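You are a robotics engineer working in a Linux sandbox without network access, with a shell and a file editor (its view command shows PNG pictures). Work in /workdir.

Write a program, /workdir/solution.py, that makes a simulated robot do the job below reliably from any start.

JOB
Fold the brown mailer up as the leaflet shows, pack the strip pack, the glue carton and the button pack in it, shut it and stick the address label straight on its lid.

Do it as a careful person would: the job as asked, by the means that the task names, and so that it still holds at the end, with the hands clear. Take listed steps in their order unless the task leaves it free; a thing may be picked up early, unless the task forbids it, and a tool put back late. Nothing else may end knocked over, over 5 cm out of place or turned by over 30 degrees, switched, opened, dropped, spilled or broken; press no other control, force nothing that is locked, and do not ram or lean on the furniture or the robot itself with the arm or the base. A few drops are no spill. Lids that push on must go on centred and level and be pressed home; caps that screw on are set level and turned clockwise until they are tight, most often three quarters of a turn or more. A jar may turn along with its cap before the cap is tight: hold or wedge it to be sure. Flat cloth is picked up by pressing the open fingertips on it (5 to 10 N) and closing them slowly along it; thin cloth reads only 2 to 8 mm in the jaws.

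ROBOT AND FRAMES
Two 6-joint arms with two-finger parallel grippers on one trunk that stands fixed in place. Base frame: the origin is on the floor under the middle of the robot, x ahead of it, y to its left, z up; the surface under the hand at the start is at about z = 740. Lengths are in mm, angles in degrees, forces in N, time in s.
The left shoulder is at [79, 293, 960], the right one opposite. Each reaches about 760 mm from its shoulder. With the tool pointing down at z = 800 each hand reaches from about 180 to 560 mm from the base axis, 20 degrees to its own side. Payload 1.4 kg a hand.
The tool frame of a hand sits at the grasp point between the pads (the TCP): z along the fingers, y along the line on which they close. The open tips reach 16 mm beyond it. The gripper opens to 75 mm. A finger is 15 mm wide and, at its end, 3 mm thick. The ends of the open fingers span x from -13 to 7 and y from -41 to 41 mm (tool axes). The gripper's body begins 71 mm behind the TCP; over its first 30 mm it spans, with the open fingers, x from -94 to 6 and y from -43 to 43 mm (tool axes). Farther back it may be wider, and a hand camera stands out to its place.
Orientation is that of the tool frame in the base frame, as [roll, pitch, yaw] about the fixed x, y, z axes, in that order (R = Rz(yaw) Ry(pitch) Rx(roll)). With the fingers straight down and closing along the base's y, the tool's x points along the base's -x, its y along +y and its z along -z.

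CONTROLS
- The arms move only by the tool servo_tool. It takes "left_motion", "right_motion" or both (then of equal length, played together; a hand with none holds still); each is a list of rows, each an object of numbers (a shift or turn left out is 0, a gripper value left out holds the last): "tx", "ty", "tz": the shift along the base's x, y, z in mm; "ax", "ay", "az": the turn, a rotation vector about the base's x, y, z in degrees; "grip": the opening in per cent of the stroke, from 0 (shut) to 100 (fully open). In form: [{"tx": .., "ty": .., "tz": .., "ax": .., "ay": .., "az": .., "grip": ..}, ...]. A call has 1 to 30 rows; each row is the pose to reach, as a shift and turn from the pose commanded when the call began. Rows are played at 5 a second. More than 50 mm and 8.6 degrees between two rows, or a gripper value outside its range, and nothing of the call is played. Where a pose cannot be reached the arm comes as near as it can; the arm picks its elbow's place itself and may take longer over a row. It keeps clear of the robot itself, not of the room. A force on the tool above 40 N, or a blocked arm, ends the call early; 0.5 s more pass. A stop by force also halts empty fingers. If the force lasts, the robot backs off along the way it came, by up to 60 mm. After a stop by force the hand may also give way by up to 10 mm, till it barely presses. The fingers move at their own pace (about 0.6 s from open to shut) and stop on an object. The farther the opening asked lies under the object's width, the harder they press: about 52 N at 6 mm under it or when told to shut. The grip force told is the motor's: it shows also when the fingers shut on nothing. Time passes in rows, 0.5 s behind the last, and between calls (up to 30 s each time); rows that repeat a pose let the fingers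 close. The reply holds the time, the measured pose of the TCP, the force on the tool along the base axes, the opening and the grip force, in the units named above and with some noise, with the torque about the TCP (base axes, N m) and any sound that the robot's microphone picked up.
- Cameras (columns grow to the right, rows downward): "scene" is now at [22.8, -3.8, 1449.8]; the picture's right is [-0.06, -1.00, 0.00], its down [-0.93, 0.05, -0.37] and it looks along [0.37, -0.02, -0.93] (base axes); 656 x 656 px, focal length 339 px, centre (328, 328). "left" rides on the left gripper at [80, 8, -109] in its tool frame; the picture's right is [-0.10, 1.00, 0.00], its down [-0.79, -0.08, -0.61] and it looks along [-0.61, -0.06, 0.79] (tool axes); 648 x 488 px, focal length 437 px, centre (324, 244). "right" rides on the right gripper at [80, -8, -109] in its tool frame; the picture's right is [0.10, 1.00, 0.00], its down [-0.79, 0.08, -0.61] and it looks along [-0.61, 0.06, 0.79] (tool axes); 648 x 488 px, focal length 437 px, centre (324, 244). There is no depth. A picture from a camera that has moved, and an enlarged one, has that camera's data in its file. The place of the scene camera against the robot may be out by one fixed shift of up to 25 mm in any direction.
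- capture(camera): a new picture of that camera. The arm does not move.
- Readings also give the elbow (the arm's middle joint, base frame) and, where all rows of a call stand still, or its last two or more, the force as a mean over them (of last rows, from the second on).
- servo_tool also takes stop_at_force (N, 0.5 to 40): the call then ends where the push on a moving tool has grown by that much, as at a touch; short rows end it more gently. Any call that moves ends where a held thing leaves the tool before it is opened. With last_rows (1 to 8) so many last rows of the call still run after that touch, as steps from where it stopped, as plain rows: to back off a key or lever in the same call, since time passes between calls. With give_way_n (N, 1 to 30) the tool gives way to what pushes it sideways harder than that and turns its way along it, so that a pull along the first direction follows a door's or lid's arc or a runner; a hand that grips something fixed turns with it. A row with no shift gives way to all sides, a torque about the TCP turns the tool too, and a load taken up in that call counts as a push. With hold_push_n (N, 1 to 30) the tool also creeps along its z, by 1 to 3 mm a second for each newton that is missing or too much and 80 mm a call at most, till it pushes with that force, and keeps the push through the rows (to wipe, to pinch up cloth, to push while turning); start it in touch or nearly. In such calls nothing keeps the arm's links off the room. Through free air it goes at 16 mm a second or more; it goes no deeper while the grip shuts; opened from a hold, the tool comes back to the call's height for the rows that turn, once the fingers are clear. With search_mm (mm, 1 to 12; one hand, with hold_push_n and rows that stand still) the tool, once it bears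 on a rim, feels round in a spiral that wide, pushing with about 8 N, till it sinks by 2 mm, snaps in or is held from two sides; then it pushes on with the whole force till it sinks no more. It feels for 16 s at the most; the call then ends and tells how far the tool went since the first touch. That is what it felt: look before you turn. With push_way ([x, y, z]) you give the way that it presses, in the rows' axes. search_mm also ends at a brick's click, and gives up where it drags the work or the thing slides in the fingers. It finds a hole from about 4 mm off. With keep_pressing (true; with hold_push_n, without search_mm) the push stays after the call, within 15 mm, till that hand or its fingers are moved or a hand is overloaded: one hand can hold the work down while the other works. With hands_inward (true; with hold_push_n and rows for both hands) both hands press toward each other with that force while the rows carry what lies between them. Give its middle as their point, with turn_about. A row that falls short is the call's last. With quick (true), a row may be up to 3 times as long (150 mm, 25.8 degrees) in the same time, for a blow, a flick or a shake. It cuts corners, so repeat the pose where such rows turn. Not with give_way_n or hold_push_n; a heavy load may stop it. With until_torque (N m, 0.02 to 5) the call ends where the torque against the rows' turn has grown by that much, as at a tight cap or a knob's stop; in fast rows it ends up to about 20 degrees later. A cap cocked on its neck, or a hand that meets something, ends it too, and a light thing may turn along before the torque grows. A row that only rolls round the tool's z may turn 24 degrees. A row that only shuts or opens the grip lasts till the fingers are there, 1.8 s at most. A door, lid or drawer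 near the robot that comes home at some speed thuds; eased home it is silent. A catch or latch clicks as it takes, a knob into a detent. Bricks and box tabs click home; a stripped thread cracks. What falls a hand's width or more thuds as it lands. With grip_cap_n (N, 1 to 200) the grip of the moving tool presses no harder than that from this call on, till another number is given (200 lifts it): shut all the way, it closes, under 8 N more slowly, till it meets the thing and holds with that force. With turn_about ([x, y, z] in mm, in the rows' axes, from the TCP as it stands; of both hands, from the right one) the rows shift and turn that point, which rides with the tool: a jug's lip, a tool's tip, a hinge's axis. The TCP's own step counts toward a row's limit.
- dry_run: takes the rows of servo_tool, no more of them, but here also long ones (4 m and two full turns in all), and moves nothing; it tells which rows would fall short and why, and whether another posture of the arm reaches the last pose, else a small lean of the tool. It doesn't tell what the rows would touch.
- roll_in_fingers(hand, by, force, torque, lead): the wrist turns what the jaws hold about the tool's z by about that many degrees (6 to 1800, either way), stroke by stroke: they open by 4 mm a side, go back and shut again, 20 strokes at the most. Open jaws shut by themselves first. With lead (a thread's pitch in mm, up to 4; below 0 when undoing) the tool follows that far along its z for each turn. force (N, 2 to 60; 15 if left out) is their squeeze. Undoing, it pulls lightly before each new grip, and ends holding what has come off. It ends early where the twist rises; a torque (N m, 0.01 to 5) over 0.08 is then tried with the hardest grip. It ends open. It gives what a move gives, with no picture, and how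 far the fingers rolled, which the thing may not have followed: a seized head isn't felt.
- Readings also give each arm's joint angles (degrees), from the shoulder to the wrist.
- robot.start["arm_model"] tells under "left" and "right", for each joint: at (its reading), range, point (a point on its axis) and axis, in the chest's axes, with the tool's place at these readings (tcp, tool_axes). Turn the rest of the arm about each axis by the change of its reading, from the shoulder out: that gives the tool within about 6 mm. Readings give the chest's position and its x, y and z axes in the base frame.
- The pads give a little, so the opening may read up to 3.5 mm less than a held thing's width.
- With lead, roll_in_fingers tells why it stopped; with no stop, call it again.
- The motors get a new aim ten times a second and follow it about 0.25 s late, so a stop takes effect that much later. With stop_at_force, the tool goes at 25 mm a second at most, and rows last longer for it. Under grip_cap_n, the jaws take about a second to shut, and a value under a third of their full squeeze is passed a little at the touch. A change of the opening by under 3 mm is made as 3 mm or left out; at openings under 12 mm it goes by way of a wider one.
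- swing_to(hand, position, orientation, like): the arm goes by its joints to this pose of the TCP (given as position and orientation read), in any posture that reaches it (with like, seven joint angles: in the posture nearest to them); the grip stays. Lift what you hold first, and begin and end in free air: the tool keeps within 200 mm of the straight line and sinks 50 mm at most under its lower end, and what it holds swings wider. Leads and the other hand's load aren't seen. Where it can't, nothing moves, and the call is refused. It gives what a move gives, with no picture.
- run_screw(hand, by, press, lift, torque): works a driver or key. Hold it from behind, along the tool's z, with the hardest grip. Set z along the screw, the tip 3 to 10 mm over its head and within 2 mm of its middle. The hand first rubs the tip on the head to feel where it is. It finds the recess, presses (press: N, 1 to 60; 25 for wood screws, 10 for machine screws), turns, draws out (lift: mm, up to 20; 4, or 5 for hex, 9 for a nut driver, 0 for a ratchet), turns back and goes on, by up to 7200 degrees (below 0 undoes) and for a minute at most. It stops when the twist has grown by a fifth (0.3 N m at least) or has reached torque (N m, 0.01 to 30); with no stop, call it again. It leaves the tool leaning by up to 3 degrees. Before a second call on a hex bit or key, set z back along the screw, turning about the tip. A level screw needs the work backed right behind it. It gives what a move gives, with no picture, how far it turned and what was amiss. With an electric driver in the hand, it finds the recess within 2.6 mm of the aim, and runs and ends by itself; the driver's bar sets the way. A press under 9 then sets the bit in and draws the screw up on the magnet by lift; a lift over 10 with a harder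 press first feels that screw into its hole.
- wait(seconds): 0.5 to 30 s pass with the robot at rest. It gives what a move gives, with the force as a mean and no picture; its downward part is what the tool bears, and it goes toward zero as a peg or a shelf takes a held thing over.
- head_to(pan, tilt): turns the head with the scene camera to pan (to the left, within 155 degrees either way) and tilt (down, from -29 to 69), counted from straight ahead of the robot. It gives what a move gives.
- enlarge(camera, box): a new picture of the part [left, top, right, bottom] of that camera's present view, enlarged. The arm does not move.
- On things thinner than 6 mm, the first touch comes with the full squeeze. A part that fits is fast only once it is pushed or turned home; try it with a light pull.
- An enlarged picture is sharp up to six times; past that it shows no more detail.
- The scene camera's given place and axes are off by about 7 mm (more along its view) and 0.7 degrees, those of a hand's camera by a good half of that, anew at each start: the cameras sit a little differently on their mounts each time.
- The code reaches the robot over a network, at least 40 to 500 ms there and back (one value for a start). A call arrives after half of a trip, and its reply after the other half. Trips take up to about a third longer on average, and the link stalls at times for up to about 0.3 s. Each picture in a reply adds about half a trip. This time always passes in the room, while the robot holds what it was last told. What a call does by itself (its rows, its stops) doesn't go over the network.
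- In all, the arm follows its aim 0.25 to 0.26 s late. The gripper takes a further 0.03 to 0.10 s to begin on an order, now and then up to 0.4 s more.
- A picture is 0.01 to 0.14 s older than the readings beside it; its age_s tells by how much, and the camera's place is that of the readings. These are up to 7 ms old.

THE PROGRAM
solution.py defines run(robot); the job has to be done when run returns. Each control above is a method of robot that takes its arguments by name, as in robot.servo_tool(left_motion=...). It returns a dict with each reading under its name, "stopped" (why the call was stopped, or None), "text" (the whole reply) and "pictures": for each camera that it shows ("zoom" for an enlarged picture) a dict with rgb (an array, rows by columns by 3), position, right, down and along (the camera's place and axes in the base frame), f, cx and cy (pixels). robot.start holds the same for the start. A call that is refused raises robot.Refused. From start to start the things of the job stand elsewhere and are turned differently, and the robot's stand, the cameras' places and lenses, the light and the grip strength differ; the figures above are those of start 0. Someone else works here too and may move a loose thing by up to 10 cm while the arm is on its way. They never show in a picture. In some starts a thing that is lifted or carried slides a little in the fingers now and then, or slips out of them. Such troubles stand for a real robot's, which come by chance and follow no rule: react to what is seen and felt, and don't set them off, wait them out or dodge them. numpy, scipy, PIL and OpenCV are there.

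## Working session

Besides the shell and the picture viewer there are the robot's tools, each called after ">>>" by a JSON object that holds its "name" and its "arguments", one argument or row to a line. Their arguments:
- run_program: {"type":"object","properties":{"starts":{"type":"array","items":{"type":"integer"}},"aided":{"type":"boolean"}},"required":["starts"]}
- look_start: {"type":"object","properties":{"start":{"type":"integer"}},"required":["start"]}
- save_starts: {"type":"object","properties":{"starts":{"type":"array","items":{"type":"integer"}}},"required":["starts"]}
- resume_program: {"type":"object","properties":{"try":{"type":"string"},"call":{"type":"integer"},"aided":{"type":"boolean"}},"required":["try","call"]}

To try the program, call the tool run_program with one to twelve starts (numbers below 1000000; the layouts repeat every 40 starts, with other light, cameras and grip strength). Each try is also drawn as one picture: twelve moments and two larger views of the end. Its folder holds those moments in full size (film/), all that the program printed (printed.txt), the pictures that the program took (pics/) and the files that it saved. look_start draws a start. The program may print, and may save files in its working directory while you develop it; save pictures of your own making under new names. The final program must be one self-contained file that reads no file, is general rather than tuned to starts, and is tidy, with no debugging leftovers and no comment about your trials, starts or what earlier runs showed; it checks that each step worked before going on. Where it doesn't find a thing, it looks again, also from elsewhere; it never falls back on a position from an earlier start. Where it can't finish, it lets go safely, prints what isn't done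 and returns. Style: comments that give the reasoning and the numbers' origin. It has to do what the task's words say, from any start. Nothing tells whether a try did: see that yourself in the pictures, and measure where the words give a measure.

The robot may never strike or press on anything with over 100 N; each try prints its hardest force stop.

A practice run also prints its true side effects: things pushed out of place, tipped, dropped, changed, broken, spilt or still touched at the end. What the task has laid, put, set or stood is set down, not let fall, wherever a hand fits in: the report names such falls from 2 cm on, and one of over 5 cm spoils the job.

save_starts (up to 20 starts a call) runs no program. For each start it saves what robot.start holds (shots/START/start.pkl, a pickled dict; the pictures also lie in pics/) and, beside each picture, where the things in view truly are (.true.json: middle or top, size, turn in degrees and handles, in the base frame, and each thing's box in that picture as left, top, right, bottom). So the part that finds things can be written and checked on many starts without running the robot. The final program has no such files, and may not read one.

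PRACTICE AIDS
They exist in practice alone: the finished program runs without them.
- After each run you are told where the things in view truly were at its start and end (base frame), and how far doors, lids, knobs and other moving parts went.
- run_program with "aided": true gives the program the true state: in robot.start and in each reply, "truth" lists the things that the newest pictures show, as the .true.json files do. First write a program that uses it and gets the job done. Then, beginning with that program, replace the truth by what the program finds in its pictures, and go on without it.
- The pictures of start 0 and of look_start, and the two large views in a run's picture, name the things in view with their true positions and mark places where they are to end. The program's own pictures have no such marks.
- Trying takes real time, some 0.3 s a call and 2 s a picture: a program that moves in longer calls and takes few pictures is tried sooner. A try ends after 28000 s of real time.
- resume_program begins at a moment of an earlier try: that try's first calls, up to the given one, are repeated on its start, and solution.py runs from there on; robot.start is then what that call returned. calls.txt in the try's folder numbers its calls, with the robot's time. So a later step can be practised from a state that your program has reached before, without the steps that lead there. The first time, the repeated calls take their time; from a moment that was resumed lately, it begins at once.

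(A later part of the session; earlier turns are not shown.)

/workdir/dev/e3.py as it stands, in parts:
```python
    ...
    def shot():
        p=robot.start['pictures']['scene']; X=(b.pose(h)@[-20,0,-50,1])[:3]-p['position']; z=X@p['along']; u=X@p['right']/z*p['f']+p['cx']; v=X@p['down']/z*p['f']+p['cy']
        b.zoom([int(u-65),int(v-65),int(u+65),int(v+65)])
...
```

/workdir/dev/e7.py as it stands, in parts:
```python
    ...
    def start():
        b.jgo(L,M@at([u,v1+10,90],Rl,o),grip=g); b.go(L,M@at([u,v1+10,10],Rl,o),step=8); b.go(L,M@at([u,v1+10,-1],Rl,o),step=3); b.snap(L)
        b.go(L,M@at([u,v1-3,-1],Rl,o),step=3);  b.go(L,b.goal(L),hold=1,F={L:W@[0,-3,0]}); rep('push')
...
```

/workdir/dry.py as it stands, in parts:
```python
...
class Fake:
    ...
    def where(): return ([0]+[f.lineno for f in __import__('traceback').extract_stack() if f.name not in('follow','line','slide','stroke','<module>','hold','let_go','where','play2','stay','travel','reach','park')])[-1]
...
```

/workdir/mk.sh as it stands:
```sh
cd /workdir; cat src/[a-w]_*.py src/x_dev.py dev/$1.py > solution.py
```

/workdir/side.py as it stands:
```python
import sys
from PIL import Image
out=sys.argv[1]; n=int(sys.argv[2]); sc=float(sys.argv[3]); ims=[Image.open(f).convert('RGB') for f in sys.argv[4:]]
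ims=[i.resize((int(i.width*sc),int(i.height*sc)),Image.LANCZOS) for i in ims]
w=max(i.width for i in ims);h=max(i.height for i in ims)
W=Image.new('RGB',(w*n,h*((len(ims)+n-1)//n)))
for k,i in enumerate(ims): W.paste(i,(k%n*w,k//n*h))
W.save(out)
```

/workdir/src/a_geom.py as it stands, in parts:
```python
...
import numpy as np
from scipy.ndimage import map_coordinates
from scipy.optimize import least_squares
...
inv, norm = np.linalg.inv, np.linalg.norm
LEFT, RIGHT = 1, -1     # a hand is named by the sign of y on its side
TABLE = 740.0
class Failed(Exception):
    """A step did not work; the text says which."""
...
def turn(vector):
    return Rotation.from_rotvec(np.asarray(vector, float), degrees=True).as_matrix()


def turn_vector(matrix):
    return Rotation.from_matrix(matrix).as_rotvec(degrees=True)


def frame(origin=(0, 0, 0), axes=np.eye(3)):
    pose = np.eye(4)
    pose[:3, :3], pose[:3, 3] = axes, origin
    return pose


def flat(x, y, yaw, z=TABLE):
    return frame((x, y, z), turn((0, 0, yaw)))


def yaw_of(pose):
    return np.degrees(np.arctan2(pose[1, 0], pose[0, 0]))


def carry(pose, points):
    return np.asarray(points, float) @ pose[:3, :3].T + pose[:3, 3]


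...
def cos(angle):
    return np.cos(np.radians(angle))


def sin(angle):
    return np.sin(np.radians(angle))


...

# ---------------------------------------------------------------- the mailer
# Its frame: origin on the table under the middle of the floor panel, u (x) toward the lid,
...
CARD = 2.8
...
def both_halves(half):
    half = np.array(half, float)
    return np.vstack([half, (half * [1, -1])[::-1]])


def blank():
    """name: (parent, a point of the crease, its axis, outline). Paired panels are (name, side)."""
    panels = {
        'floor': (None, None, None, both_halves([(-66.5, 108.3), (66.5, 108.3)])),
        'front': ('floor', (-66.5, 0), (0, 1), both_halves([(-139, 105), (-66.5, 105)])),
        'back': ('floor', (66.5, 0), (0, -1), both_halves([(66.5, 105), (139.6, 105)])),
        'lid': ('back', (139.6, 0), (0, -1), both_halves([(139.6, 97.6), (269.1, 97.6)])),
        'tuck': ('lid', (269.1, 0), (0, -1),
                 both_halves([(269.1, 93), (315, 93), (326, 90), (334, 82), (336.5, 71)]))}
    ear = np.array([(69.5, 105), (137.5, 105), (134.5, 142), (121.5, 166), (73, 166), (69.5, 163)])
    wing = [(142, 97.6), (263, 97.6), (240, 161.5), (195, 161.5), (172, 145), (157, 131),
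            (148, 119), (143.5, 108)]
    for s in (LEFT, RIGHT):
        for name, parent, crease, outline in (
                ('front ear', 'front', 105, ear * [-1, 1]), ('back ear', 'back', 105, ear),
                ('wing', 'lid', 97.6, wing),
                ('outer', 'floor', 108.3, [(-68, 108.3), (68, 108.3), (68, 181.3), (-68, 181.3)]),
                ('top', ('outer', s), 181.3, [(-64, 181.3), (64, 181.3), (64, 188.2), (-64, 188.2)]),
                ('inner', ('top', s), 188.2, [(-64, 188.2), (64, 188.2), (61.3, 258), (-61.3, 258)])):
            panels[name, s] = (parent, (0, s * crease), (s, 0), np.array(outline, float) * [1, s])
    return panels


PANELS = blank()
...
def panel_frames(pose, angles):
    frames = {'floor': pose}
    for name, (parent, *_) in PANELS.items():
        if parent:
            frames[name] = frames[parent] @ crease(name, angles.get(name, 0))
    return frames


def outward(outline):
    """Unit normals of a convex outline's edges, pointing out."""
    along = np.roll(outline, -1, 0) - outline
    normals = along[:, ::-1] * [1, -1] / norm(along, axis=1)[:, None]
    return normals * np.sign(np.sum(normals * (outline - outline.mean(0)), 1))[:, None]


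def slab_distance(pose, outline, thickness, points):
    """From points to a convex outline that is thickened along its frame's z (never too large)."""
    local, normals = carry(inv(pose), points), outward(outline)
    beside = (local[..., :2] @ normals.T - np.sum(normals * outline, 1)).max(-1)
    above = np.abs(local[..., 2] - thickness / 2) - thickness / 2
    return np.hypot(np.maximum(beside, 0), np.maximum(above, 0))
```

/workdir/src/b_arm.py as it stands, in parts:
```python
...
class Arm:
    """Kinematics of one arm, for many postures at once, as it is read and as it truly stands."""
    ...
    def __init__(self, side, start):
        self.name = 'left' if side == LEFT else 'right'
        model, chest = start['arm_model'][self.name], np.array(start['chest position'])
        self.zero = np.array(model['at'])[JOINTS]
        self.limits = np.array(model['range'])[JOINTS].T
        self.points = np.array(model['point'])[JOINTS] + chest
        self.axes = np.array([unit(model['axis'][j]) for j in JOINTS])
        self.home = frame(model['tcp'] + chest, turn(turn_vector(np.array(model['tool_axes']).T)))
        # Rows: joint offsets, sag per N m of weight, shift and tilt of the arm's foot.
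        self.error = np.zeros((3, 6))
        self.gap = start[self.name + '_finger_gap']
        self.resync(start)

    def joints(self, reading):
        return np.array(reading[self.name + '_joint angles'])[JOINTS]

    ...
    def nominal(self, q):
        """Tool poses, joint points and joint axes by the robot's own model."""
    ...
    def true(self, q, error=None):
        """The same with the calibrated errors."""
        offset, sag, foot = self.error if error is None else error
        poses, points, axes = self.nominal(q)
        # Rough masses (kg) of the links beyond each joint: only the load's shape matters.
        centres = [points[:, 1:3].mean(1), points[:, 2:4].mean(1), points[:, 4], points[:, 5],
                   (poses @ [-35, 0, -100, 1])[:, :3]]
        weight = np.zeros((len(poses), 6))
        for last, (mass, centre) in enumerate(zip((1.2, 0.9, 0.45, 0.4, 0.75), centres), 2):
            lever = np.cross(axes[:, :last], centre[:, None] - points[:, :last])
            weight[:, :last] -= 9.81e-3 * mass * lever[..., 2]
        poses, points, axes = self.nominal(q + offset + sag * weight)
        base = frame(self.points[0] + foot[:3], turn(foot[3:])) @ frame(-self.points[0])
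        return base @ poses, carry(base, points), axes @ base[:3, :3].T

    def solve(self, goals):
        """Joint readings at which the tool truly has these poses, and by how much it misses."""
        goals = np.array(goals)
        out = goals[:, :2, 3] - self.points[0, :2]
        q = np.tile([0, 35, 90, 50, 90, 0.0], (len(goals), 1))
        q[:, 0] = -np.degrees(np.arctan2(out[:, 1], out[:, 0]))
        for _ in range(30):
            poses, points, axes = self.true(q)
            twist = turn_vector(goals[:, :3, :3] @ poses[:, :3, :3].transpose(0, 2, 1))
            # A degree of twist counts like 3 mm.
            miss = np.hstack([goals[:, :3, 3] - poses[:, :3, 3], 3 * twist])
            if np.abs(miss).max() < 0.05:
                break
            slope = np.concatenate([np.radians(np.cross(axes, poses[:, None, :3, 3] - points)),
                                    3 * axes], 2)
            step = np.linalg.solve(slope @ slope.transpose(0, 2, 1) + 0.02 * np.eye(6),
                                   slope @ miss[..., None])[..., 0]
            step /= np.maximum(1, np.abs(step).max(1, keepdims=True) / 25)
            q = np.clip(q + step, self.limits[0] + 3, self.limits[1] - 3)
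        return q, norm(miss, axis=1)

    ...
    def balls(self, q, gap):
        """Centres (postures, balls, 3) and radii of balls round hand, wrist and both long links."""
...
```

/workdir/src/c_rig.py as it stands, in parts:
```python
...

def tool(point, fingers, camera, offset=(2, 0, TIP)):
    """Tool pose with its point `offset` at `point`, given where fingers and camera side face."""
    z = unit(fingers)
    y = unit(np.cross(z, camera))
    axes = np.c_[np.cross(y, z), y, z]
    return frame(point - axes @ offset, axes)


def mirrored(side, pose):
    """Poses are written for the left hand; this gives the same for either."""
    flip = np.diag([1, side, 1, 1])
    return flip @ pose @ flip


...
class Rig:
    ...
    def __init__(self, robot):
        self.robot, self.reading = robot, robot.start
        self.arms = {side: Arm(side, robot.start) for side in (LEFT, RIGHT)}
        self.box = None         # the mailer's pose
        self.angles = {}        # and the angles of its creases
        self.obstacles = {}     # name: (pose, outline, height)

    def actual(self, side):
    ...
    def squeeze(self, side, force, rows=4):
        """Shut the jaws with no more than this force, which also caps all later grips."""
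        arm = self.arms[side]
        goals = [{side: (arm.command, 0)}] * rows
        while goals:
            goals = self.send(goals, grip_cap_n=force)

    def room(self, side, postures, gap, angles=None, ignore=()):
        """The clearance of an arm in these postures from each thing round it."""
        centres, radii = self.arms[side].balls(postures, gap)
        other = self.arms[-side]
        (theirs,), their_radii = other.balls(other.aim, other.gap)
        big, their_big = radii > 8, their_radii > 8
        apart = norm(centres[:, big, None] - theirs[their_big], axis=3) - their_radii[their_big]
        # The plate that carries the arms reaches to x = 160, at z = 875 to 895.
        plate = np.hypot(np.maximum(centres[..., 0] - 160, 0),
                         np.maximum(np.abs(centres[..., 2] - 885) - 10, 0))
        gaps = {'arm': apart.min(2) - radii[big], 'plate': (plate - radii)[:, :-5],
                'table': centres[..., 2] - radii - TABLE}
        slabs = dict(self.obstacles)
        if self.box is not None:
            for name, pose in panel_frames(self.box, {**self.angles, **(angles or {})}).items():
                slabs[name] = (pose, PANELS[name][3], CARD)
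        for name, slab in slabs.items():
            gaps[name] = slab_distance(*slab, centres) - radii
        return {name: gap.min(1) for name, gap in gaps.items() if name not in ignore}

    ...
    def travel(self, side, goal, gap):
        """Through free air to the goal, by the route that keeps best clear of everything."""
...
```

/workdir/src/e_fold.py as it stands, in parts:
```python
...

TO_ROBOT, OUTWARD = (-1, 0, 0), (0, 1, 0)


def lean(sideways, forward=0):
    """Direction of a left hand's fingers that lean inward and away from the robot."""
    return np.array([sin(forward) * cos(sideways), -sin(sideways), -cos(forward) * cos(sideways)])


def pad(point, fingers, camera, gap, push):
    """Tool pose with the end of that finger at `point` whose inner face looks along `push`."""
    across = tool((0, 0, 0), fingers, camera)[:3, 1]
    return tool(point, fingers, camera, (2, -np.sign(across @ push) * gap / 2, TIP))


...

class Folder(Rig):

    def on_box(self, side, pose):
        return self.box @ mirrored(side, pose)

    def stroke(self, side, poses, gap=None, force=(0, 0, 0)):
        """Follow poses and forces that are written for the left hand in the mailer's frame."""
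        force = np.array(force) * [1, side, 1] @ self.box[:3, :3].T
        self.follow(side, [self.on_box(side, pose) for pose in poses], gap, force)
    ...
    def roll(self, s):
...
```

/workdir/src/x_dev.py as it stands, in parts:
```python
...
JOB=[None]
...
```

View /workdir/start0/pics/000_scene.png

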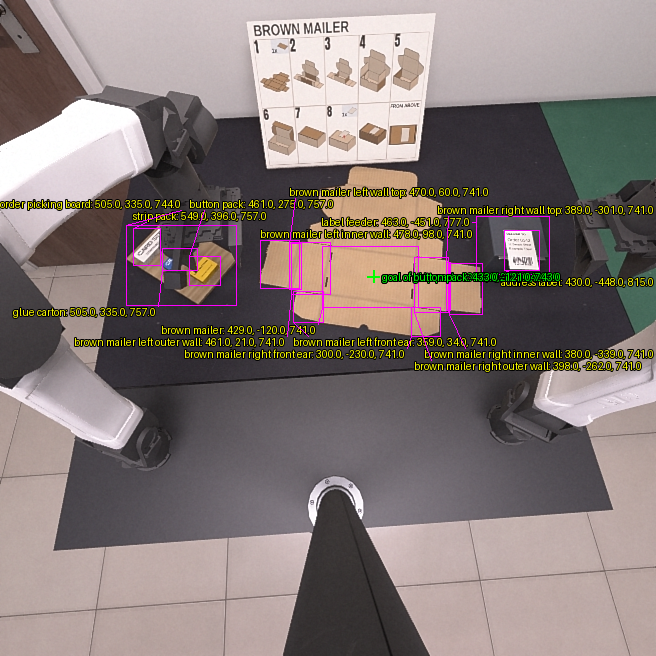

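```bash
cd /workdir; ls runs/*/pics/*zoom*.png | tail -20; python3 -c "
from PIL import Image; import glob
for f in sorted(glob.glob('runs/*/pics/*zoom*.png'))[-12:]: print(f, Image.open(f).size)
"; cat runs/065*/pics/*zoom*.json | head -50; python3 - <<'E'
import pickle,glob,numpy as np
for k in range(0,40,3):
    s=pickle.load(open(f'/workdir/shots/{k}/start.pkl','rb')); p=s['pictures']['scene']
    print(k,s['head pan, tilt'],np.round(p['position']),p['f'],p['rgb'].shape,s['pictures']['left']['f'],s['pictures']['left']['rgb'].shape,s['left_position'],s['right_position'])
print(s.keys())
E
```

```text
runs/003_start0/pics/001_zoom.png
runs/003_start0/pics/002_zoom.png
runs/003_start0/pics/003_zoom.png
runs/003_start0/pics/004_zoom.png
runs/003_start0/pics/005_zoom.png
runs/003_start0/pics/006_zoom.png
runs/003_start0/pics/007_zoom.png
runs/005_start36/pics/003_zoom.png
runs/007_start36/pics/054_zoom.png
runs/007_start36/pics/058_zoom.png
runs/007_start36/pics/062_zoom.png
runs/007_start36/pics/066_zoom.png
runs/062_start36/pics/459_zoom.png
runs/063_start36/pics/476_zoom.png
runs/064_start36/pics/477_zoom.png
runs/065_start36/pics/478_zoom.png
runs/065_start36/pics/491_zoom.png
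runs/003_start0/pics/006_zoom.png (656, 656)
runs/003_start0/pics/007_zoom.png (656, 656)
runs/005_start36/pics/003_zoom.png (656, 656)
runs/007_start36/pics/054_zoom.png (656, 656)
runs/007_start36/pics/058_zoom.png (656, 656)
runs/007_start36/pics/062_zoom.png (656, 656)
runs/007_start36/pics/066_zoom.png (656, 656)
runs/062_start36/pics/459_zoom.png (656, 656)
runs/063_start36/pics/476_zoom.png (656, 656)
runs/064_start36/pics/477_zoom.png (656, 656)
runs/065_start36/pics/478_zoom.png (656, 656)
runs/065_start36/pics/491_zoom.png (656, 656)
{"position": [25.5, -1.5, 1451.7], "right": [-0.0211, -0.9998, 0.0], "down": [-0.919, 0.0194, -0.3938], "along": [0.3938, -0.0083, -0.9192], "f": 2259.9, "cx": -809.1, "cy": 663.3, "age_s": 0.036}{"position": [25.5, -1.5, 1451.7], "right": [-0.0211, -0.9998, 0.0], "down": [-0.919, 0.0194, -0.3938], "along": [0.3938, -0.0083, -0.9192], "f": 2259.9, "cx": 554.0, "cy": 597.7, "age_s": 0.035}0 [-3.2, 68.3] [  23.   -4. 1450.] 338.7 (656, 656, 3) 436.6 (488, 648, 3) [350.2, 186.8, 954.2] [268.2, -449.8, 978.4]
3 [8.4, 60.3] [  36.   12. 1460.] 307.9 (656, 656, 3) 436.6 (488, 648, 3) [195.0, 628.0, 958.1] [269.7, 35.9, 976.8]
6 [0.8, 65.1] [2.800e+01 1.000e+00 1.454e+03] 269.5 (656, 656, 3) 436.6 (488, 648, 3) [312.3, 244.1, 955.1] [269.8, -48.7, 956.2]
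9 [5.6, 49.9] [  52.   10. 1477.] 265.3 (656, 656, 3) 436.6 (488, 648, 3) [176.9, 526.5, 978.9] [309.2, -367.0, 952.4]
12 [8.1, 65.6] [  27.   10. 1453.] 290.5 (656, 656, 3) 436.6 (488, 648, 3) [163.9, 544.4, 1009.4] [268.8, 44.6, 955.2]
15 [-6.5, 61.6] [  34.   -9. 1458.] 292.6 (656, 656, 3) 436.6 (488, 648, 3) [301.9, 257.6, 1013.3] [271.2, -31.0, 956.0]
18 [-5.1, 57.5] [  41.   -8. 1464.] 337.9 (656, 656, 3) 436.6 (488, 648, 3) [278.3, 573.5, 956.1] [263.9, -69.0, 996.0]
21 [-5.1, 61.1] [  35.   -7. 1459.] 312.4 (656, 656, 3) 436.6 (488, 648, 3) [357.6, 289.3, 954.2] [328.4, -78.6, 955.1]
24 [13.3, 45.9] [  55.   24. 1484.] 282.6 (656, 656, 3) 436.6 (488, 648, 3) [188.2, 623.4, 955.1] [272.8, 6.8, 956.3]
27 [-4.3, 62.9] [  32.   -6. 1457.] 255.1 (656, 656, 3) 436.6 (488, 648, 3) [276.4, 574.8, 957.4] [269.3, -57.6, 954.8]
30 [-7.7, 61.1] [  35.  -11. 1459.] 281.2 (656, 656, 3) 436.6 (488, 648, 3) [234.7, 497.3, 993.0] [257.6, -81.4, 1016.1]
33 [5.2, 61.3] [  35.    7. 1459.] 306.5 (656, 656, 3) 436.6 (488, 648, 3) [301.0, 300.1, 1019.9] [269.9, -0.9, 984.3]
36 [-1.2, 66.8] [  26.   -2. 1452.] 310.1 (656, 656, 3) 436.6 (488, 648, 3) [222.9, 503.3, 998.9] [322.7, -80.1, 955.7]
39 [-9.5, 53.1] [  47.  -16. 1472.] 256.5 (656, 656, 3) 436.6 (488, 648, 3) [310.5, 545.2, 956.6] [309.5, -129.3, 956.0]
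dict_keys(['stopped', 'text', 't', 'left_position', 'left_orientation', 'left_force', 'left_ft_torque', 'left_finger_gap', 'left_grasp_force', 'left_joint angles', 'left_elbow', 'right_position', 'right_orientation', 'right_force', 'right_ft_torque', 'right_finger_gap', 'right_grasp_force', 'right_joint angles', 'right_elbow', 'chest position', 'chest axes', 'head pan, tilt', 'pictures', 'arm_model'])
```

```bash
cd /workdir; python3 side.py v/m.png 2 0.9 runs/062_start36/pics/459_zoom.png runs/065_start36/pics/491_zoom.png runs/003_start0/pics/002_zoom.png runs/003_start0/pics/004_zoom.png; ls runs/0[45]*/*.pkl | grep -v states | tr '\n' ' '
```

```text
runs/040_start36/snap_358.pkl runs/040_start36/snap_385.pkl runs/041_start36/cp_held.pkl runs/041_start36/cp_lifted.pkl runs/041_start36/cp_straight.pkl runs/041_start36/roll_503.pkl runs/041_start36/snap_358.pkl runs/041_start36/snap_386.pkl runs/041_start36/snap_462.pkl runs/042_start36/cp_lifted.pkl runs/042_start36/roll_503.pkl runs/042_start36/snap_462.pkl runs/043_start36/cp_lifted.pkl runs/043_start36/snap_462.pkl runs/044_start36/cp_lifted.pkl runs/044_start36/roll_506.pkl runs/044_start36/snap_462.pkl runs/046_start36/a_508.pkl runs/046_start36/b_521.pkl runs/047_start36/cp_lifted.pkl runs/047_start36/cp_shifted.pkl runs/049_start36/cp_lifted.pkl runs/049_start36/snap_462.pkl runs/050_start36/cp_lifted.pkl runs/050_start36/snap_462.pkl runs/052_start36/row_539.pkl runs/052_start36/snap_532.pkl runs/053_start36/cp_lifted.pkl runs/053_start36/cp_shifted.pkl runs/054_start36/snap_605.pkl runs/054_start36/sq_624.pkl runs/055_start36/snap_596.pkl runs/056_start36/snap_614.pkl runs/057_start36/snap_667.pkl runs/057_start36/snap_691.pkl runs/058_start36/snap_784.pkl runs/059_start36/snap_788.pkl 
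```

View /workdir/v/m.png

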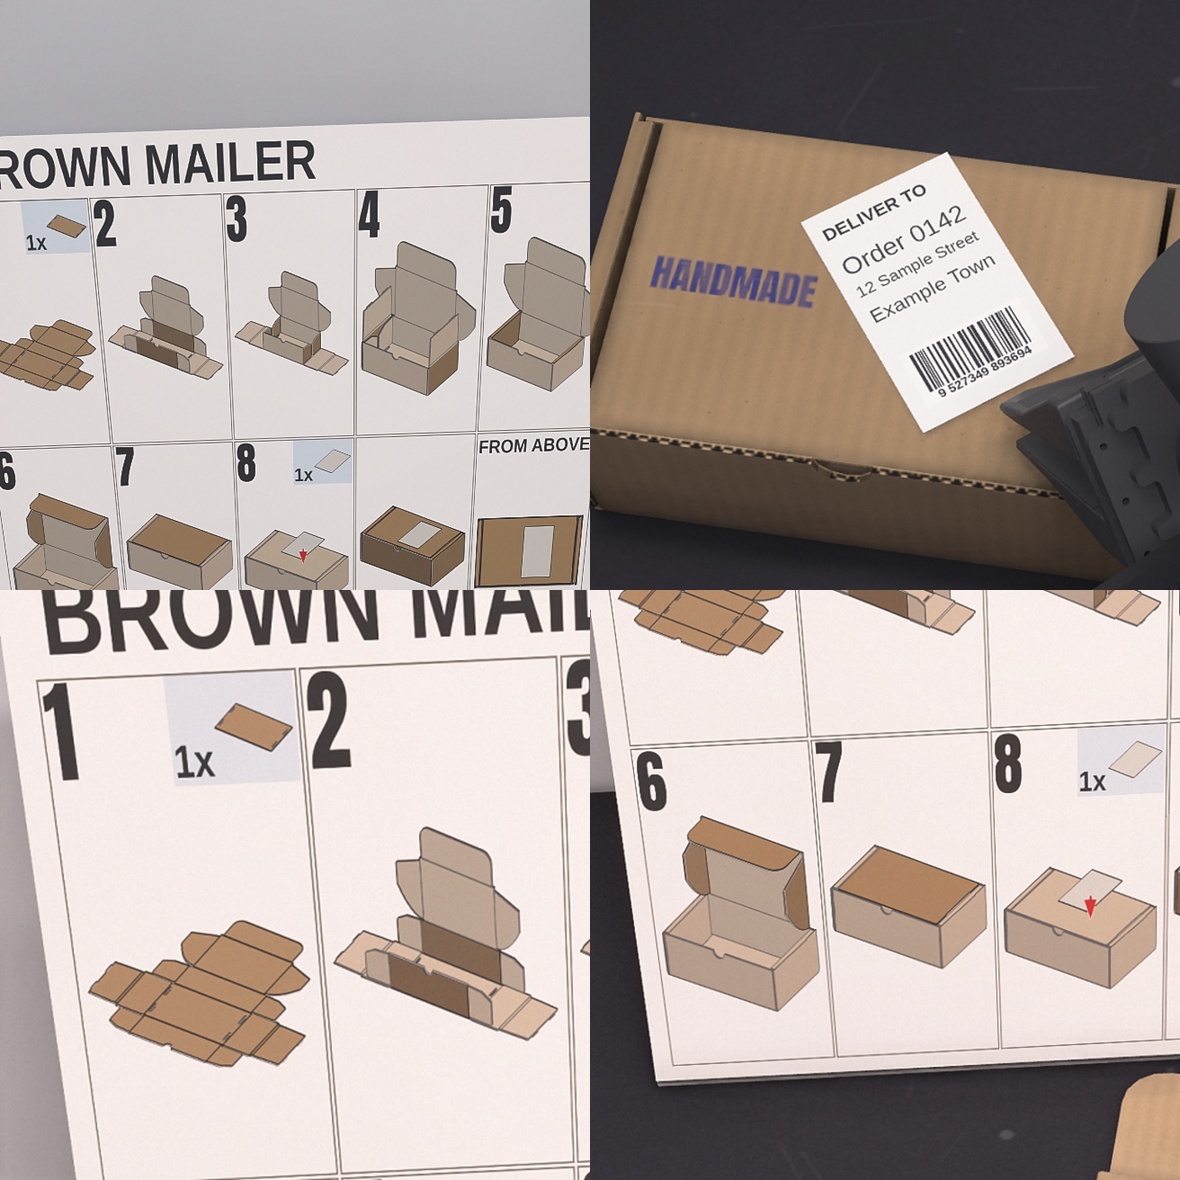

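```bash
cd /workdir
cat > src/d_see.py <<'E'


# ---------------------------------------------------------------- pictures

CELL = 4.0      # mm between the points of a view from above
GRID = np.stack(np.meshgrid(np.arange(100, 1000, CELL), np.arange(-760, 760, CELL), indexing='ij'), 2)


def at_height(points, z):
    return np.concatenate([points, np.full((*np.shape(points)[:-1], 1), z)], -1)


def nudged(pose, change):
    return pose @ frame(change[:3], turn(change[3:]))


def rectangle(length, width):
    return both_halves([(-length / 2, width / 2), (length / 2, width / 2)])


def along_edges(outline, step):
    """Points along a convex outline and the outward normals there."""
    points, normals = [], []
    for a, b, normal in zip(outline, np.roll(outline, -1, 0), outward(outline)):
        count = int(norm(b - a) / step)
        points += [a + (b - a) * (k + 0.5) / count for k in range(count)]
        normals += [normal] * count
    return np.array(points), np.array(normals)


def cut_edges(name):
    """Points and normals along those edges of a panel that are no creases."""
    points, normals = along_edges(PANELS[name][3], 4)
    beyond = at_height(points + 2 * normals, 0)
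    cut = np.all([slab_distance(np.eye(4), other, 0, beyond) > 0 for *_, other in PANELS.values()], 0)
    u, v = np.abs(points.T)
    cut &= (v > 13) | (name != 'front')                 # the thumb notch
    cut &= (v < 257) | (np.abs(u - 35.5) > 15)          # the tabs
    return at_height(points[cut], CARD), at_height(normals[cut], 0)


EDGES = {name: cut_edges(name) for name in PANELS}
RIM, RIM_NORMALS = (np.vstack(part) for part in zip(*EDGES.values()))


class Picture:
    """What a camera saw, where that camera was, and which pixels the arms leave clear."""

    def __init__(self, shot):
        self.rgb = cv2.GaussianBlur(shot['rgb'].astype('f'), (0, 0), 0.7)
        self.brown = self.rgb @ np.float32([1.15, 0, -1])
        self.clear = np.ones_like(self.brown)
        self.focal, self.centre = shot['f'], np.array([shot['cx'], shot['cy']])
        axes = np.array([shot['right'], shot['down'], shot['along']]).T
        self.given = self.pose = frame(shot['position'], turn(turn_vector(axes)))

    def project(self, points, pose=None):
        local = carry(inv(self.pose if pose is None else pose), points)
        return local[..., :2] / np.maximum(local[..., 2:], 1) * self.focal + self.centre

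    def hide(self, centres, radii):
        depths = carry(inv(self.pose), centres)[:, 2]
        for pixel, depth, radius in zip(self.project(centres), depths, radii):
            if depth > 1.5 * radius:
                # A ball looks larger toward the rim of a wide picture.
                slant = np.hypot(1, norm(pixel - self.centre) / self.focal)
                cv2.circle(self.clear, pixel.astype(int).tolist(),
                           int(min(slant, 2) * radius * self.focal / depth), 0, -1)

    @staticmethod
    def read(image, pixels):
        """The image between its pixels; 0 outside it."""
        places = np.clip(np.atleast_3d(pixels.T).T - 0.5, -9, 9999).astype('f')
        values = cv2.remap(image, places, None, cv2.INTER_LINEAR)
        return values.reshape(*pixels.shape[:-1], *image.shape[2:])

    def from_above(self, image, z):
        """The image as a map over GRID, right for what lies at this height."""
        return self.read(image, self.project(at_height(GRID, z)))

    def steps(self, image, points, normals, reach):
        """Where the image falls most steeply across each edge point, within reach pixels:
        those pixels, the directions across the edge, and the steepness."""
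        pixels = self.project(points)
        across = self.project(points + np.cross(normals, (0, 0, 1))) - pixels
        across = across[:, ::-1] * [1, -1] / (norm(across, axis=1)[:, None] + 1e-9)
        across *= np.sign(np.sum(across * (self.project(points + normals) - pixels), 1))[:, None]
        offsets = np.arange(-reach - 1, reach + 1.1, 0.5)
        lines = pixels[:, None] + offsets[:, None] * across[:, None]
        values, clear = self.read(image, lines), self.read(self.clear, lines) > 0.99
        fall = (values[:, :-2] - values[:, 2:]) * (clear[:, :-2] & clear[:, 2:])
        before, here, after = fall[:, :-2], fall[:, 1:-1], fall[:, 2:]
        # Of two clear steps the nearer one is taken.
        worth = np.minimum(here, 0.6 * np.percentile(here.max(1), 90)) * (1 - 0.3 * np.abs(offsets[2:-2]) / reach)
        pick = np.arange(len(points)), np.argmax(worth * (here >= np.maximum(before, after)), 1)
        fine = (after - before)[pick] / np.maximum(2 * (2 * here - before - after)[pick], 1e-3)
        return (pixels + (offsets[2:-2][pick[1]] + np.clip(fine, -1, 1) / 2)[:, None] * across, across,
                here[pick] * clear[:, len(offsets) // 2])


def match(score, outlines, yaws, near=None, reach=np.inf, ring=16):
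    """The pose on the table at which the outlines cover most of a map's score and have least of
    it round them, and the mean score by which they do."""
    half = int((max(norm(outline, axis=1).max() for outline in outlines) + ring) / CELL) + 2
    allowed = near is None or norm(GRID - near[:2, 3], axis=2) < reach
    best = (-np.inf, None)
    for yaw in yaws:
        stamp = np.zeros((2 * half + 1,) * 2, 'f')
        for outline in outlines:
            corners = outline @ turn((0, 0, yaw))[:2, :2].T / CELL + half
            cv2.fillConvexPoly(stamp, np.round(8 * corners[:, ::-1]).astype('i4'), 1, shift=3)
        stamp = 2 * stamp - cv2.dilate(stamp, np.ones((2 * int(ring / CELL) + 1,) * 2))
        fit = cv2.filter2D(score.astype('f'), -1, stamp, borderType=cv2.BORDER_CONSTANT)
        fit = np.where(allowed, fit / np.abs(stamp).sum(), -1)
        if fit.max() > best[0]:
            best = (fit.max(), flat(*GRID[np.unravel_index(fit.argmax(), fit.shape)], yaw))
    return best[::-1]


def find_blank(picture, near=None):
    """The flat blank's pose to some millimetres, as this picture has it."""
    brown, clear = (picture.from_above(image, TABLE + CARD) for image in (picture.brown, picture.clear))
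    card = np.percentile(picture.brown, 98)
    score = np.clip(4 * brown / card - 2, -1, 1) * clear
    outlines = [outline for *_, outline in PANELS.values()]
    if near is None:
        near = match(score, outlines, range(0, 360, 6))[0]
    return match(score, outlines, yaw_of(near) + np.arange(-10, 11, 2), near, 110)[0]


def align(picture, box):
    """Move the picture's camera until the flat blank's edges lie where it shows them. Returns the
    weights of that pose's six errors, or None if the edges do not fit."""
    start = picture.pose = box @ inv(find_blank(picture, box)) @ picture.pose
    points, normals, change = carry(box, RIM), RIM_NORMALS @ box[:3, :3].T, np.zeros(6)
    for reach in (30, 20, 12, 6, 4, 3):
        pixels, across, steep = picture.steps(picture.brown, points, normals, reach)
        seen = steep > 0.25 * np.percentile(steep, 95)
        if seen.sum() < 60:
            return None

        def misses(change):
            off = picture.project(points[seen], nudged(start, change)) - pixels[seen]
            return np.r_[np.sum(off * across[seen], 1), change * np.repeat([0.01, 0.03], 3) * reach]

        fit = least_squares(misses, change, loss='cauchy', f_scale=reach / 5)
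        change, picture.pose = fit.x, nudged(start, fit.x)
    if np.mean(np.abs(fit.fun) < 1) < 0.6:
        return None
    # However sharp the picture, the arm's model holds only to 0.5 mm and 0.1 degrees.
    spread = inv(fit.jac.T @ fit.jac) + np.diag(np.repeat([0.3, 0.01], 3))
    return np.linalg.cholesky(inv(spread)).T
E
cat > t3.py <<'E'
exec(open('/workdir/dry.py').read())
import json,time
def start(k): return pickle.load(open(f'shots/{k}/start.pkl','rb'))
def truth(k): return json.load(open(f'shots/{k}/pics/000_scene.true.json'))
ims=[]
for k in range(40):
    s=start(k); p=Picture(s['pictures']['scene'])
    for side in (1,-1):
        a=Arm(side,s); c,r=a.balls(a.aim,75); p.hide(c[0],r+8)
    t=time.time(); b=find_blank(p); T=truth(k); T=T['things'] if isinstance(T,dict) and 'things' in T else T
    m=[x for x in T if x['name']=='brown mailer'][0]
    print(k,b[:2,3]-m['centre'][:2],'%.0f'%((yaw_of(b)-m['yaw']-90+180)%360-180),'%.1f'%(time.time()-t),end=' | ')
    im=p.from_above(p.rgb*(.5+.5*p.clear[...,None]),740).astype('u1').copy()
    for q in (carry(b,RIM)[:,:2]-GRID[0,0])/CELL: im[int(q[0]+.5),int(q[1]+.5)]=(0,255,0)
    ims.append(im[::-1,::-1,::-1])
sel=[0,1,2,3,9,14,16,18,24,31,37,38,10,30,32,39]
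cv2.imwrite('v/m.png',np.vstack([np.hstack([ims[k] for k in sel[i:i+4]]) for i in range(0,16,4)]))
E
sh mk.sh f1; ls shots/0/pics; python3 t3.py
```

```text
000_left.json
000_left.png
000_left.true.json
000_right.json
000_right.png
000_right.true.json
000_scene.json
000_scene.png
000_scene.true.json
0 [ 7. -8.] 1 1.9 | 1 [1. 1.] 1 1.8 | 2 [-28. -28.] 0 1.8 | 3 [-12.  -6.] -1 1.9 | 4 [18.  1.] 0 2.1 | 5 [-3. 17.] 1 2.4 | 6 [10. 12.] 0 2.3 | 7 [15.  8.] 0 2.4 | 8 [ -3. -13.] 0 2.3 | 9 [-13.  -2.] -1 2.3 | 10 [ 8. 11.] -0 2.4 | 11 [-3.  6.] 1 2.5 | 12 [ 15. -11.] -1 2.4 | 13 [ 16. -10.] 0 2.4 | 14 [-21.  -3.] 1 2.3 | 15 [11. 14.] 1 2.4 | 16 [ 3. 27.] -0 2.3 | 17 [-14.  -1.] 0 2.2 | 18 [3. 6.] -1 2.1 | 19 [17. -2.] 1 2.2 | 20 [ 7. -1.] 1 2.0 | 21 [-20.  -6.] 1 2.2 | 22 [13.  4.] -0 2.3 | 23 [-1.  4.] 0 2.4 | 24 [-13.   8.] 0 2.3 | 25 [-6. 11.] 0 2.3 | 26 [10. 19.] 0 2.0 | 27 [-5. 14.] 0 2.0 | 28 [-14. -32.] 0 2.4 | 29 [-22.  -8.] -1 2.3 | 30 [14.  5.] 0 2.3 | 31 [  7. -15.] 0 2.3 | 32 [-17.  -1.] 1 2.2 | 33 [-19.  14.] -0 2.0 | 34 [ 15. -13.] 0 2.2 | 35 [-3. -6.] -0 2.0 | 36 [ -5. -15.] -1 2.4 | 37 [11. -4.] 0 2.1 | 38 [ 15. -21.] -1 1.9 | 39 [  2. -34.] 1 2.1 | 
```

View /workdir/v/m.png

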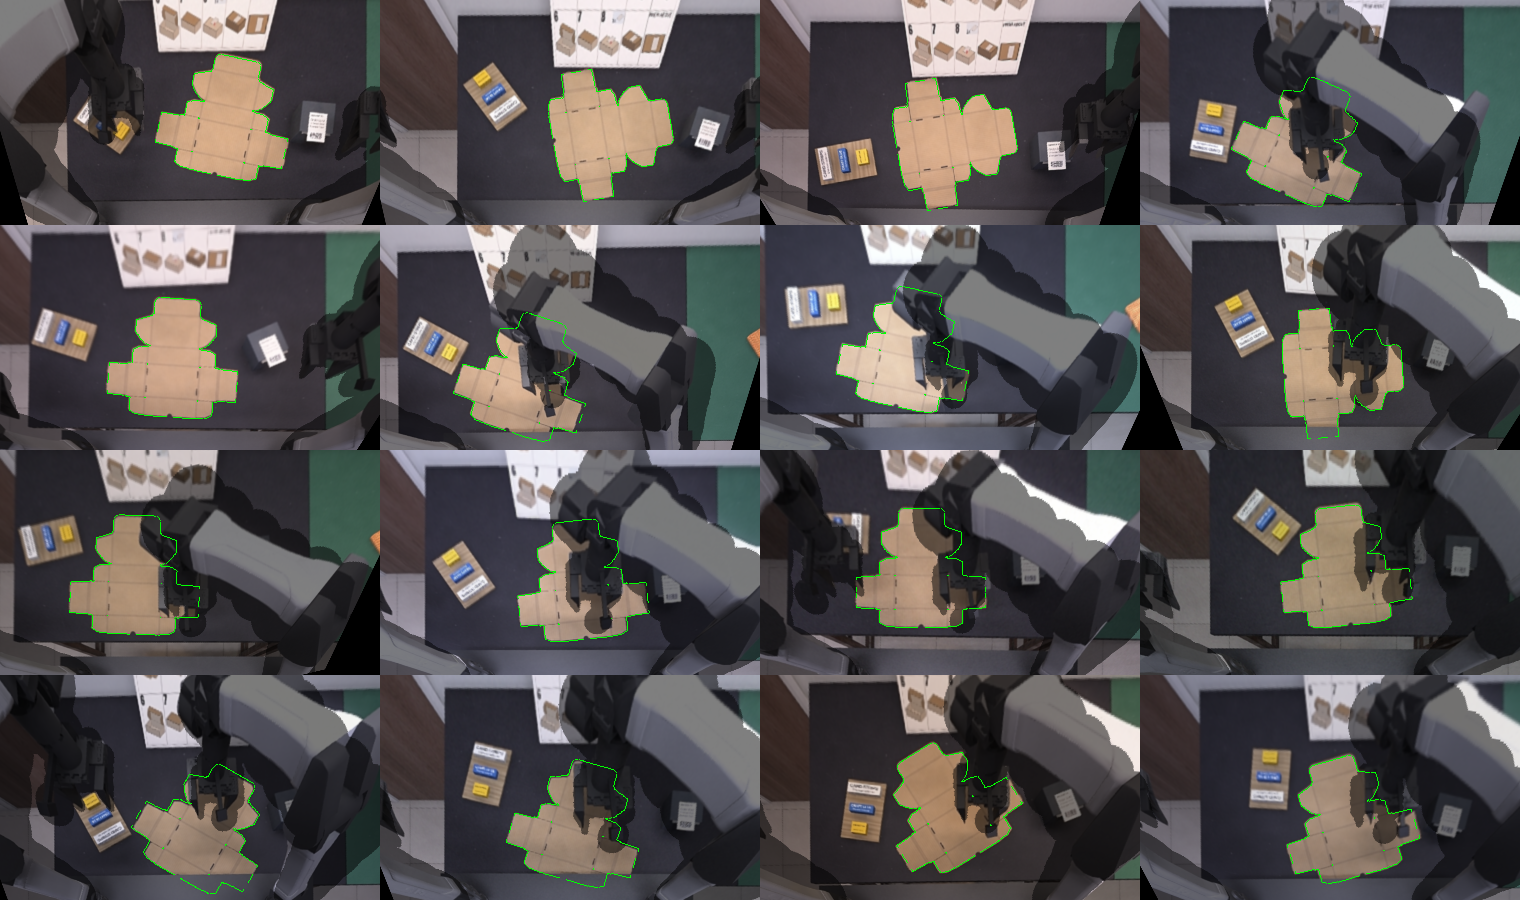

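```bash
cd /workdir; cat >> src/d_see.py <<'E'


def footprint(pose, outline):
    return slab_distance(pose, outline, 0, at_height(GRID, pose[2, 3])) < CELL / 2


# ---------------------------------------------------------------- looking round, calibration

BOARD, BOARD_TOP = rectangle(150, 230), TABLE + 9
LABEL, FEEDER, FEEDER_TOP = rectangle(100, 62), rectangle(120, 118), TABLE + 75
# Expected sizes of an arm's errors: joint offsets, sag, the foot's and the camera's shift and turn.
ERROR_SIZES = np.array([[3] * 6, [0.5] * 6, [12, 12, 12, 1, 1, 1], [3, 3, 3, 0.5, 0.5, 0.5]])


class Eyes(Rig):

    def picture(self, side=None, around=None):
        """A hand camera's picture, or the scene camera's, enlarged round the given points."""
        if side:
            arm = self.arms[side]
            picture = Picture(self.robot.capture(camera=arm.name)['pictures'][arm.name])
            picture.pose = arm.camera(arm.joints(self.reading), picture.given)
        elif around is None:
            picture = self.overview = Picture(self.robot.capture(camera='scene')['pictures']['scene'])
            picture.pose = picture.given @ self.scene_error
        else:
            pixels, size = self.overview.project(around), self.overview.brown.shape[::-1]
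            low, high = np.clip([pixels.min(0), pixels.max(0)], 0, size).astype(int).tolist()
            picture = Picture(self.robot.enlarge(camera='scene', box=low + high)['pictures']['zoom'])
            picture.pose = picture.given @ self.scene_error
        plate = [(x, y, 895) for x, y in ((165, 420), (165, -420), (60, -420), (60, 420))]
        if not side:
            cv2.fillConvexPoly(picture.clear, picture.project(plate).astype('i4'), 0)
        for s, arm in self.arms.items():
            (centres,), radii = arm.balls(arm.joints(self.reading), self.reading[arm.name + '_finger_gap'])
            near = (radii < 15) | (s != side)
            picture.hide(centres[near], radii[near] * 1.15 + 3)
        return picture

    def step_aside(self, *sides):
        """Out of the scene camera's view of board and feeder."""
        for side in sides:
            self.travel(side, mirrored(side, tool((250, 580, TABLE + 200), (0, 0, -1), (-1, 0, 0))), 60)

    def survey(self):
        """Find the flat blank, and map what the hands and the mailer must keep clear of."""
        self.step_aside(LEFT, RIGHT)
        for tilt in (62, 54, 68):
            self.robot.head_to(pan=0, tilt=tilt)
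            self.box = find_blank(self.picture())
            picture = self.picture(around=carry(self.box, RIM * 1.12))
            self.box = find_blank(picture, self.box)
            seen_from = picture.pose
            weights = align(picture, self.box)
            if weights is not None:
                break
        else:
            raise Failed('the flat mailer was not found')
        view = (inv(self.box) @ picture.pose, weights, picture.given)
        self.map_obstacles()
        return view

    def map_obstacles(self):
        picture = self.overview
        grey, clear = picture.rgb.min(2), picture.from_above(picture.clear, TABLE) > 0.99
        light = np.clip(picture.from_above(picture.rgb.max(2), TABLE) / 40 - 2.2, -1, 1)
        mailer = np.any([footprint(self.box, outline) for *_, outline in PANELS.values()], 0)
        self.keep_clear('leaflet', (picture.from_above(grey, TABLE) > 110) & (GRID[..., 0] > 600)
                        & (np.abs(GRID[..., 1] - self.box[1, 3]) < 200) & ~mailer & (GRID[..., 0] > 700), TABLE + 400)

    def viewpoints(self, side, count):
        """Postures, as unlike each other as can be, from which the hand's camera sees the blank."""
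        arm, dice = self.arms[side], np.random.default_rng(0)
        picture = Picture(self.robot.start['pictures'][arm.name])
        mount = inv(arm.nominal(arm.joints(self.robot.start))[0][0]) @ picture.given
        rim, poses = carry(self.box, RIM), []
        while len(poses) < 500:
            sideways, forward, bearing, distance = dice.uniform((-10, -5, 0, 230), (55, 45, 360, 340))
            pose = mirrored(side, tool((0, 0, 0), lean(sideways, forward), (cos(bearing), sin(bearing), 0)))
            camera = pose @ mount
            pose = frame(rim[dice.integers(len(rim))] - carry(camera, (0, 0, distance))) @ pose
            pixels = picture.project(rim, pose @ mount)
            if camera[2, 2] < -0.7 and np.all(np.abs(pixels / picture.centre - 1) < 0.9, 1).sum() > 130:
                poses.append(pose)
        postures, miss = arm.solve(poses)
        good = (miss < 1) & (np.min(list(self.room(side, postures, 75).values()), 0) > 50)
        postures = postures[good & np.all((postures > arm.limits[0] + 8) & (postures < arm.limits[1] - 8), 1)]
        chosen = [np.argmin(norm(postures - postures.mean(0), axis=1))]
        while len(chosen) < count:
            apart = norm((postures[:, None] - postures[chosen]) / postures.std(0), axis=2)
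            chosen.append(np.argmax(apart.min(1)))
        return postures[chosen]

    def calibrate(self, scene):
        """The hands stand up to 30 mm and 6 degrees from where they are read. Each camera's pose
        over the flat blank is measured in many postures, and the arms' errors are fitted to it."""
        box, views = self.box, {LEFT: [], RIGHT: []}
        for side, arm in self.arms.items():
            postures = list(self.viewpoints(side, 10))
            while postures:
                q = postures.pop(np.argmin(norm(postures - arm.aim, axis=1)))
                self.travel(side, arm.true(q)[0][0], 75)
                picture = self.picture(side); dev_view(self,side,picture)
                weights = align(picture, box)
                if weights is not None:
                    views[side].append((inv(box) @ picture.pose, weights, picture.given, arm.joints(self.reading)))
            if len(views[side]) < 6:
                raise Failed(f'the {arm.name} camera did not find the flat mailer')
            self.step_aside(side)
        return self.fit_errors(box, scene, views)

    def fit_errors(self, box, scene, views):
        def off(place, camera, view):
            error = inv(place @ view[0]) @ camera
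            return view[1] @ np.r_[error[:3, 3], turn_vector(error[:3, :3])]

        def misses(x):
            place = box @ flat(*x[:3], 0)
            wrong = inv(scene[2]) @ place @ scene[0]
            parts = [wrong[:3, 3] / 16, turn_vector(wrong[:3, :3]) / 0.7, x[3:]]
            for (side, arm), error in zip(self.arms.items(), x[3:].reshape(2, 4, 6) * ERROR_SIZES):
                *_, given, q = zip(*views[side])
                cameras = arm.camera(np.array(q), np.array(given), error)
                parts += [off(place, camera, view) for camera, view in zip(cameras, views[side])]
            return np.concatenate(parts)

        fit = least_squares(misses, np.zeros(51), loss='soft_l1', f_scale=2, ftol=1e-4)
        for arm, error in zip(self.arms.values(), fit.x[3:].reshape(2, 4, 6) * ERROR_SIZES):
            arm.error = error
        self.box = box @ flat(*fit.x[:3], 0)
        self.scene_error = inv(scene[2]) @ self.box @ scene[0]
        return fit.fun[54:]
E
python3 - <<'E'
import re
p='/workdir/src/b_arm.py'; s=open(p).read()
s=s.replace("""        # Rows: joint offsets, sag per N m of weight, shift and tilt of the arm's foot.
        self.error = np.zeros((3, 6))""","""        # Rows: joint offsets, sag per N m of weight, shift and turn of the foot and of the camera.
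        self.error = np.zeros((4, 6))""")
s=s.replace("offset, sag, foot = self.error if error is None else error","offset, sag, foot = (self.error if error is None else error)[:3]")
s=s.replace('''    def solve(self, goals):''','''    def camera(self, q, given, error=None):
        """The true pose of the hand's camera, from the one that comes with its picture."""
        error = self.error if error is None else error
        return nudged(np.squeeze(self.true(q, error)[0] @ inv(self.nominal(q)[0])) @ given, error[3])

    def solve(self, goals):''')
open(p,'w').write(s)
p='/workdir/src/c_rig.py'; s=open(p).read()
s=s.replace("""        self.obstacles = {}     # name: (pose, outline, height)
""","""        self.obstacles = {}     # name: (map of the distance from it, height of its top)
        self.scene_error = np.eye(4)
""")
s=s.replace("""        slabs = dict(self.obstacles)
        if self.box is not None:
            for name, pose in panel_frames(self.box, {**self.angles, **(angles or {})}).items():
                slabs[name] = (pose, PANELS[name][3], CARD)
        for name, slab in slabs.items():
            gaps[name] = slab_distance(*slab, centres) - radii
""","""        for name, (distances, top) in self.obstacles.items():
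            gaps[name] = np.hypot(on_map(distances, centres), np.maximum(centres[..., 2] - top, 0)) - radii
        if self.box is not None:
            for name, pose in panel_frames(self.box, {**self.angles, **(angles or {})}).items():
                gaps[name] = slab_distance(pose, PANELS[name][3], CARD, centres) - radii
""")
s=s.replace('''    def room(self, side,''','''    def keep_clear(self, name, cells, top):
        self.obstacles[name] = (CELL * distance_transform_edt(~cells), top)

    def room(self, side,''')
s=s.replace('''def tool(point, fingers''','''TO_ROBOT, OUTWARD = (-1, 0, 0), (0, 1, 0)


def lean(sideways, forward=0):
    """Direction of a left hand's fingers that lean inward and away from the robot."""
    return np.array([sin(forward) * cos(sideways), -sin(sideways), -cos(forward) * cos(sideways)])


def tool(point, fingers''')
open(p,'w').write(s)
p='/workdir/src/e_fold.py'; s=open(p).read()
s=s[:s.index('TO_ROBOT, OUTWARD')]+s[s.index('def pad('):]
s=s.replace('class Folder(Rig)','class Folder(Eyes)')
open(p,'w').write(s)
p='/workdir/src/d_see.py'; s=open(p).read()
a=s.index('CELL = 4.0'); b=s.index('def along_edges'); part=s[a:b]; s=s[:a]+s[b:]; open(p,'w').write(s)
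p='/workdir/src/a_geom.py'; s=open(p).read()
s=s.replace('from scipy.ndimage import map_coordinates','from scipy.ndimage import distance_transform_edt')
rect=part[part.index('def rectangle'):]; part=part[:part.index('def rectangle')]
s=s.replace("# ---------------------------------------------------------------- the mailer", part+'''def on_map(values, points):
    cells = np.clip(np.round((points[..., :2] - GRID[0, 0]) / CELL), 0, np.array(values.shape) - 1)
    return values[tuple(np.moveaxis(cells.astype(int), -1, 0))]


# ---------------------------------------------------------------- the mailer''')
s=s.replace('def blank():',rect+'def blank():')
open(p,'w').write(s)
E
cat >> src/x_dev.py <<'E'
LOG=[]
def dev_view(job,side,picture):
    A=job.arms[side]; LOG.append(dict(side=side,q=A.joints(job.reading),aim=A.aim,ordered=A.ordered,drag=A.drag,reading={k:v for k,v in job.reading.items() if k not in('truth','text')}))
SHOTS=[]
def _pic(self,shot,_i=Picture.__init__):
    SHOTS.append(shot); _i(self,shot)
Picture.__init__=_pic
E
cat > dev/f1.py <<'E'
def trial(robot):
    job=Folder(robot); JOB[0]=job
    try:
        scene=job.survey(); print(job.box[:2,3],yaw_of(job.box))
        f=job.fit_errors
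        def g(box,scene,views): LOG.append((box,scene,views)); print([len(v) for v in views.values()]); return f(box,scene,views)
        job.fit_errors=g
        r=job.calibrate(scene); del job.fit_errors; print('rms',np.sqrt(np.mean(r**2)),job.box[:2,3],yaw_of(job.box),job.reading['t'])
        job.picture(); T=robot.capture(camera='scene')['truth']; LOG.append(T)
        for t in T:
            if t['name'] in('order picking board','label feeder'):
                job.picture(around=np.array(t['centre'])+[[x,y,0] for x in(-170,170) for y in(-170,170)])
    finally: pickle.dump((LOG,SHOTS,robot.start),open('log.pkl','wb'))
E
sh mk.sh f1
cat > t4.py <<'E'
exec(open('/workdir/dry.py').read())
import json,time
for k in range(0,40,1):
    F=Fake(); F.start=s=pickle.load(open(f'shots/{k}/start.pkl','rb')); job=Folder(F)
    T=json.load(open(f'shots/{k}/pics/000_scene.true.json')); T=T['things'] if isinstance(T,dict) and 'things' in T else T
    m=[x for x in T if x['name']=='brown mailer'][0]
    job.step_aside(1,-1); job.box=flat(*m['centre'][:2],m['yaw']+90)
    if k%8: continue
    for side in (1,-1):
        t=time.time(); q=job.viewpoints(side,10); print(k,side,'%.1f'%(time.time()-t),q.min(0).round(),q.max(0).round())
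        for x in q: job.travel(side,job.arms[side].true(x)[0][0],75)
        job.step_aside(side)
E
python3 t4.py
```

```text
0 1 2.1 [  -4.   -8.   53.  -20.   41. -107.] [ 51.  63. 164.  51. 118. 105.]
0 -1 1.4 [ -27.   -5.   26.  -22.   36. -105.] [ 50.  71. 150.  71. 109. 108.]
8 1 1.8 [ -15.  -16.   29.  -13.   36. -105.] [ 50.  70. 154.  60.  93. 104.]
8 -1 1.8 [ -35.  -22.   29.   -5.   41. -110.] [ 61.  69. 164.  77. 108. 108.]
16 1 1.5 [ -23.  -16.   36.  -19.   38. -103.] [ 41.  65. 146.  79. 111. 106.]
16 -1 1.9 [  8.  -4.  21. -12.  39. -98.] [ 66.  72. 154.  78. 117.  93.]
24 1 1.5 [ -58.  -20.   26.  -12.   27. -109.] [ 39.  67. 147.  76. 107. 109.]
24 -1 1.4 [ 16.   9.  26. -16.  38. -93.] [ 57.  75. 149.  69. 123. 108.]
32 1 1.5 [ -14.  -20.   28.   -3.   28. -101.] [ 41.  68. 142.  74. 104. 109.]
32 -1 1.6 [ -20.   -7.   38.   -8.   40. -109.] [ 57.  60. 153.  79. 117. 108.]
```

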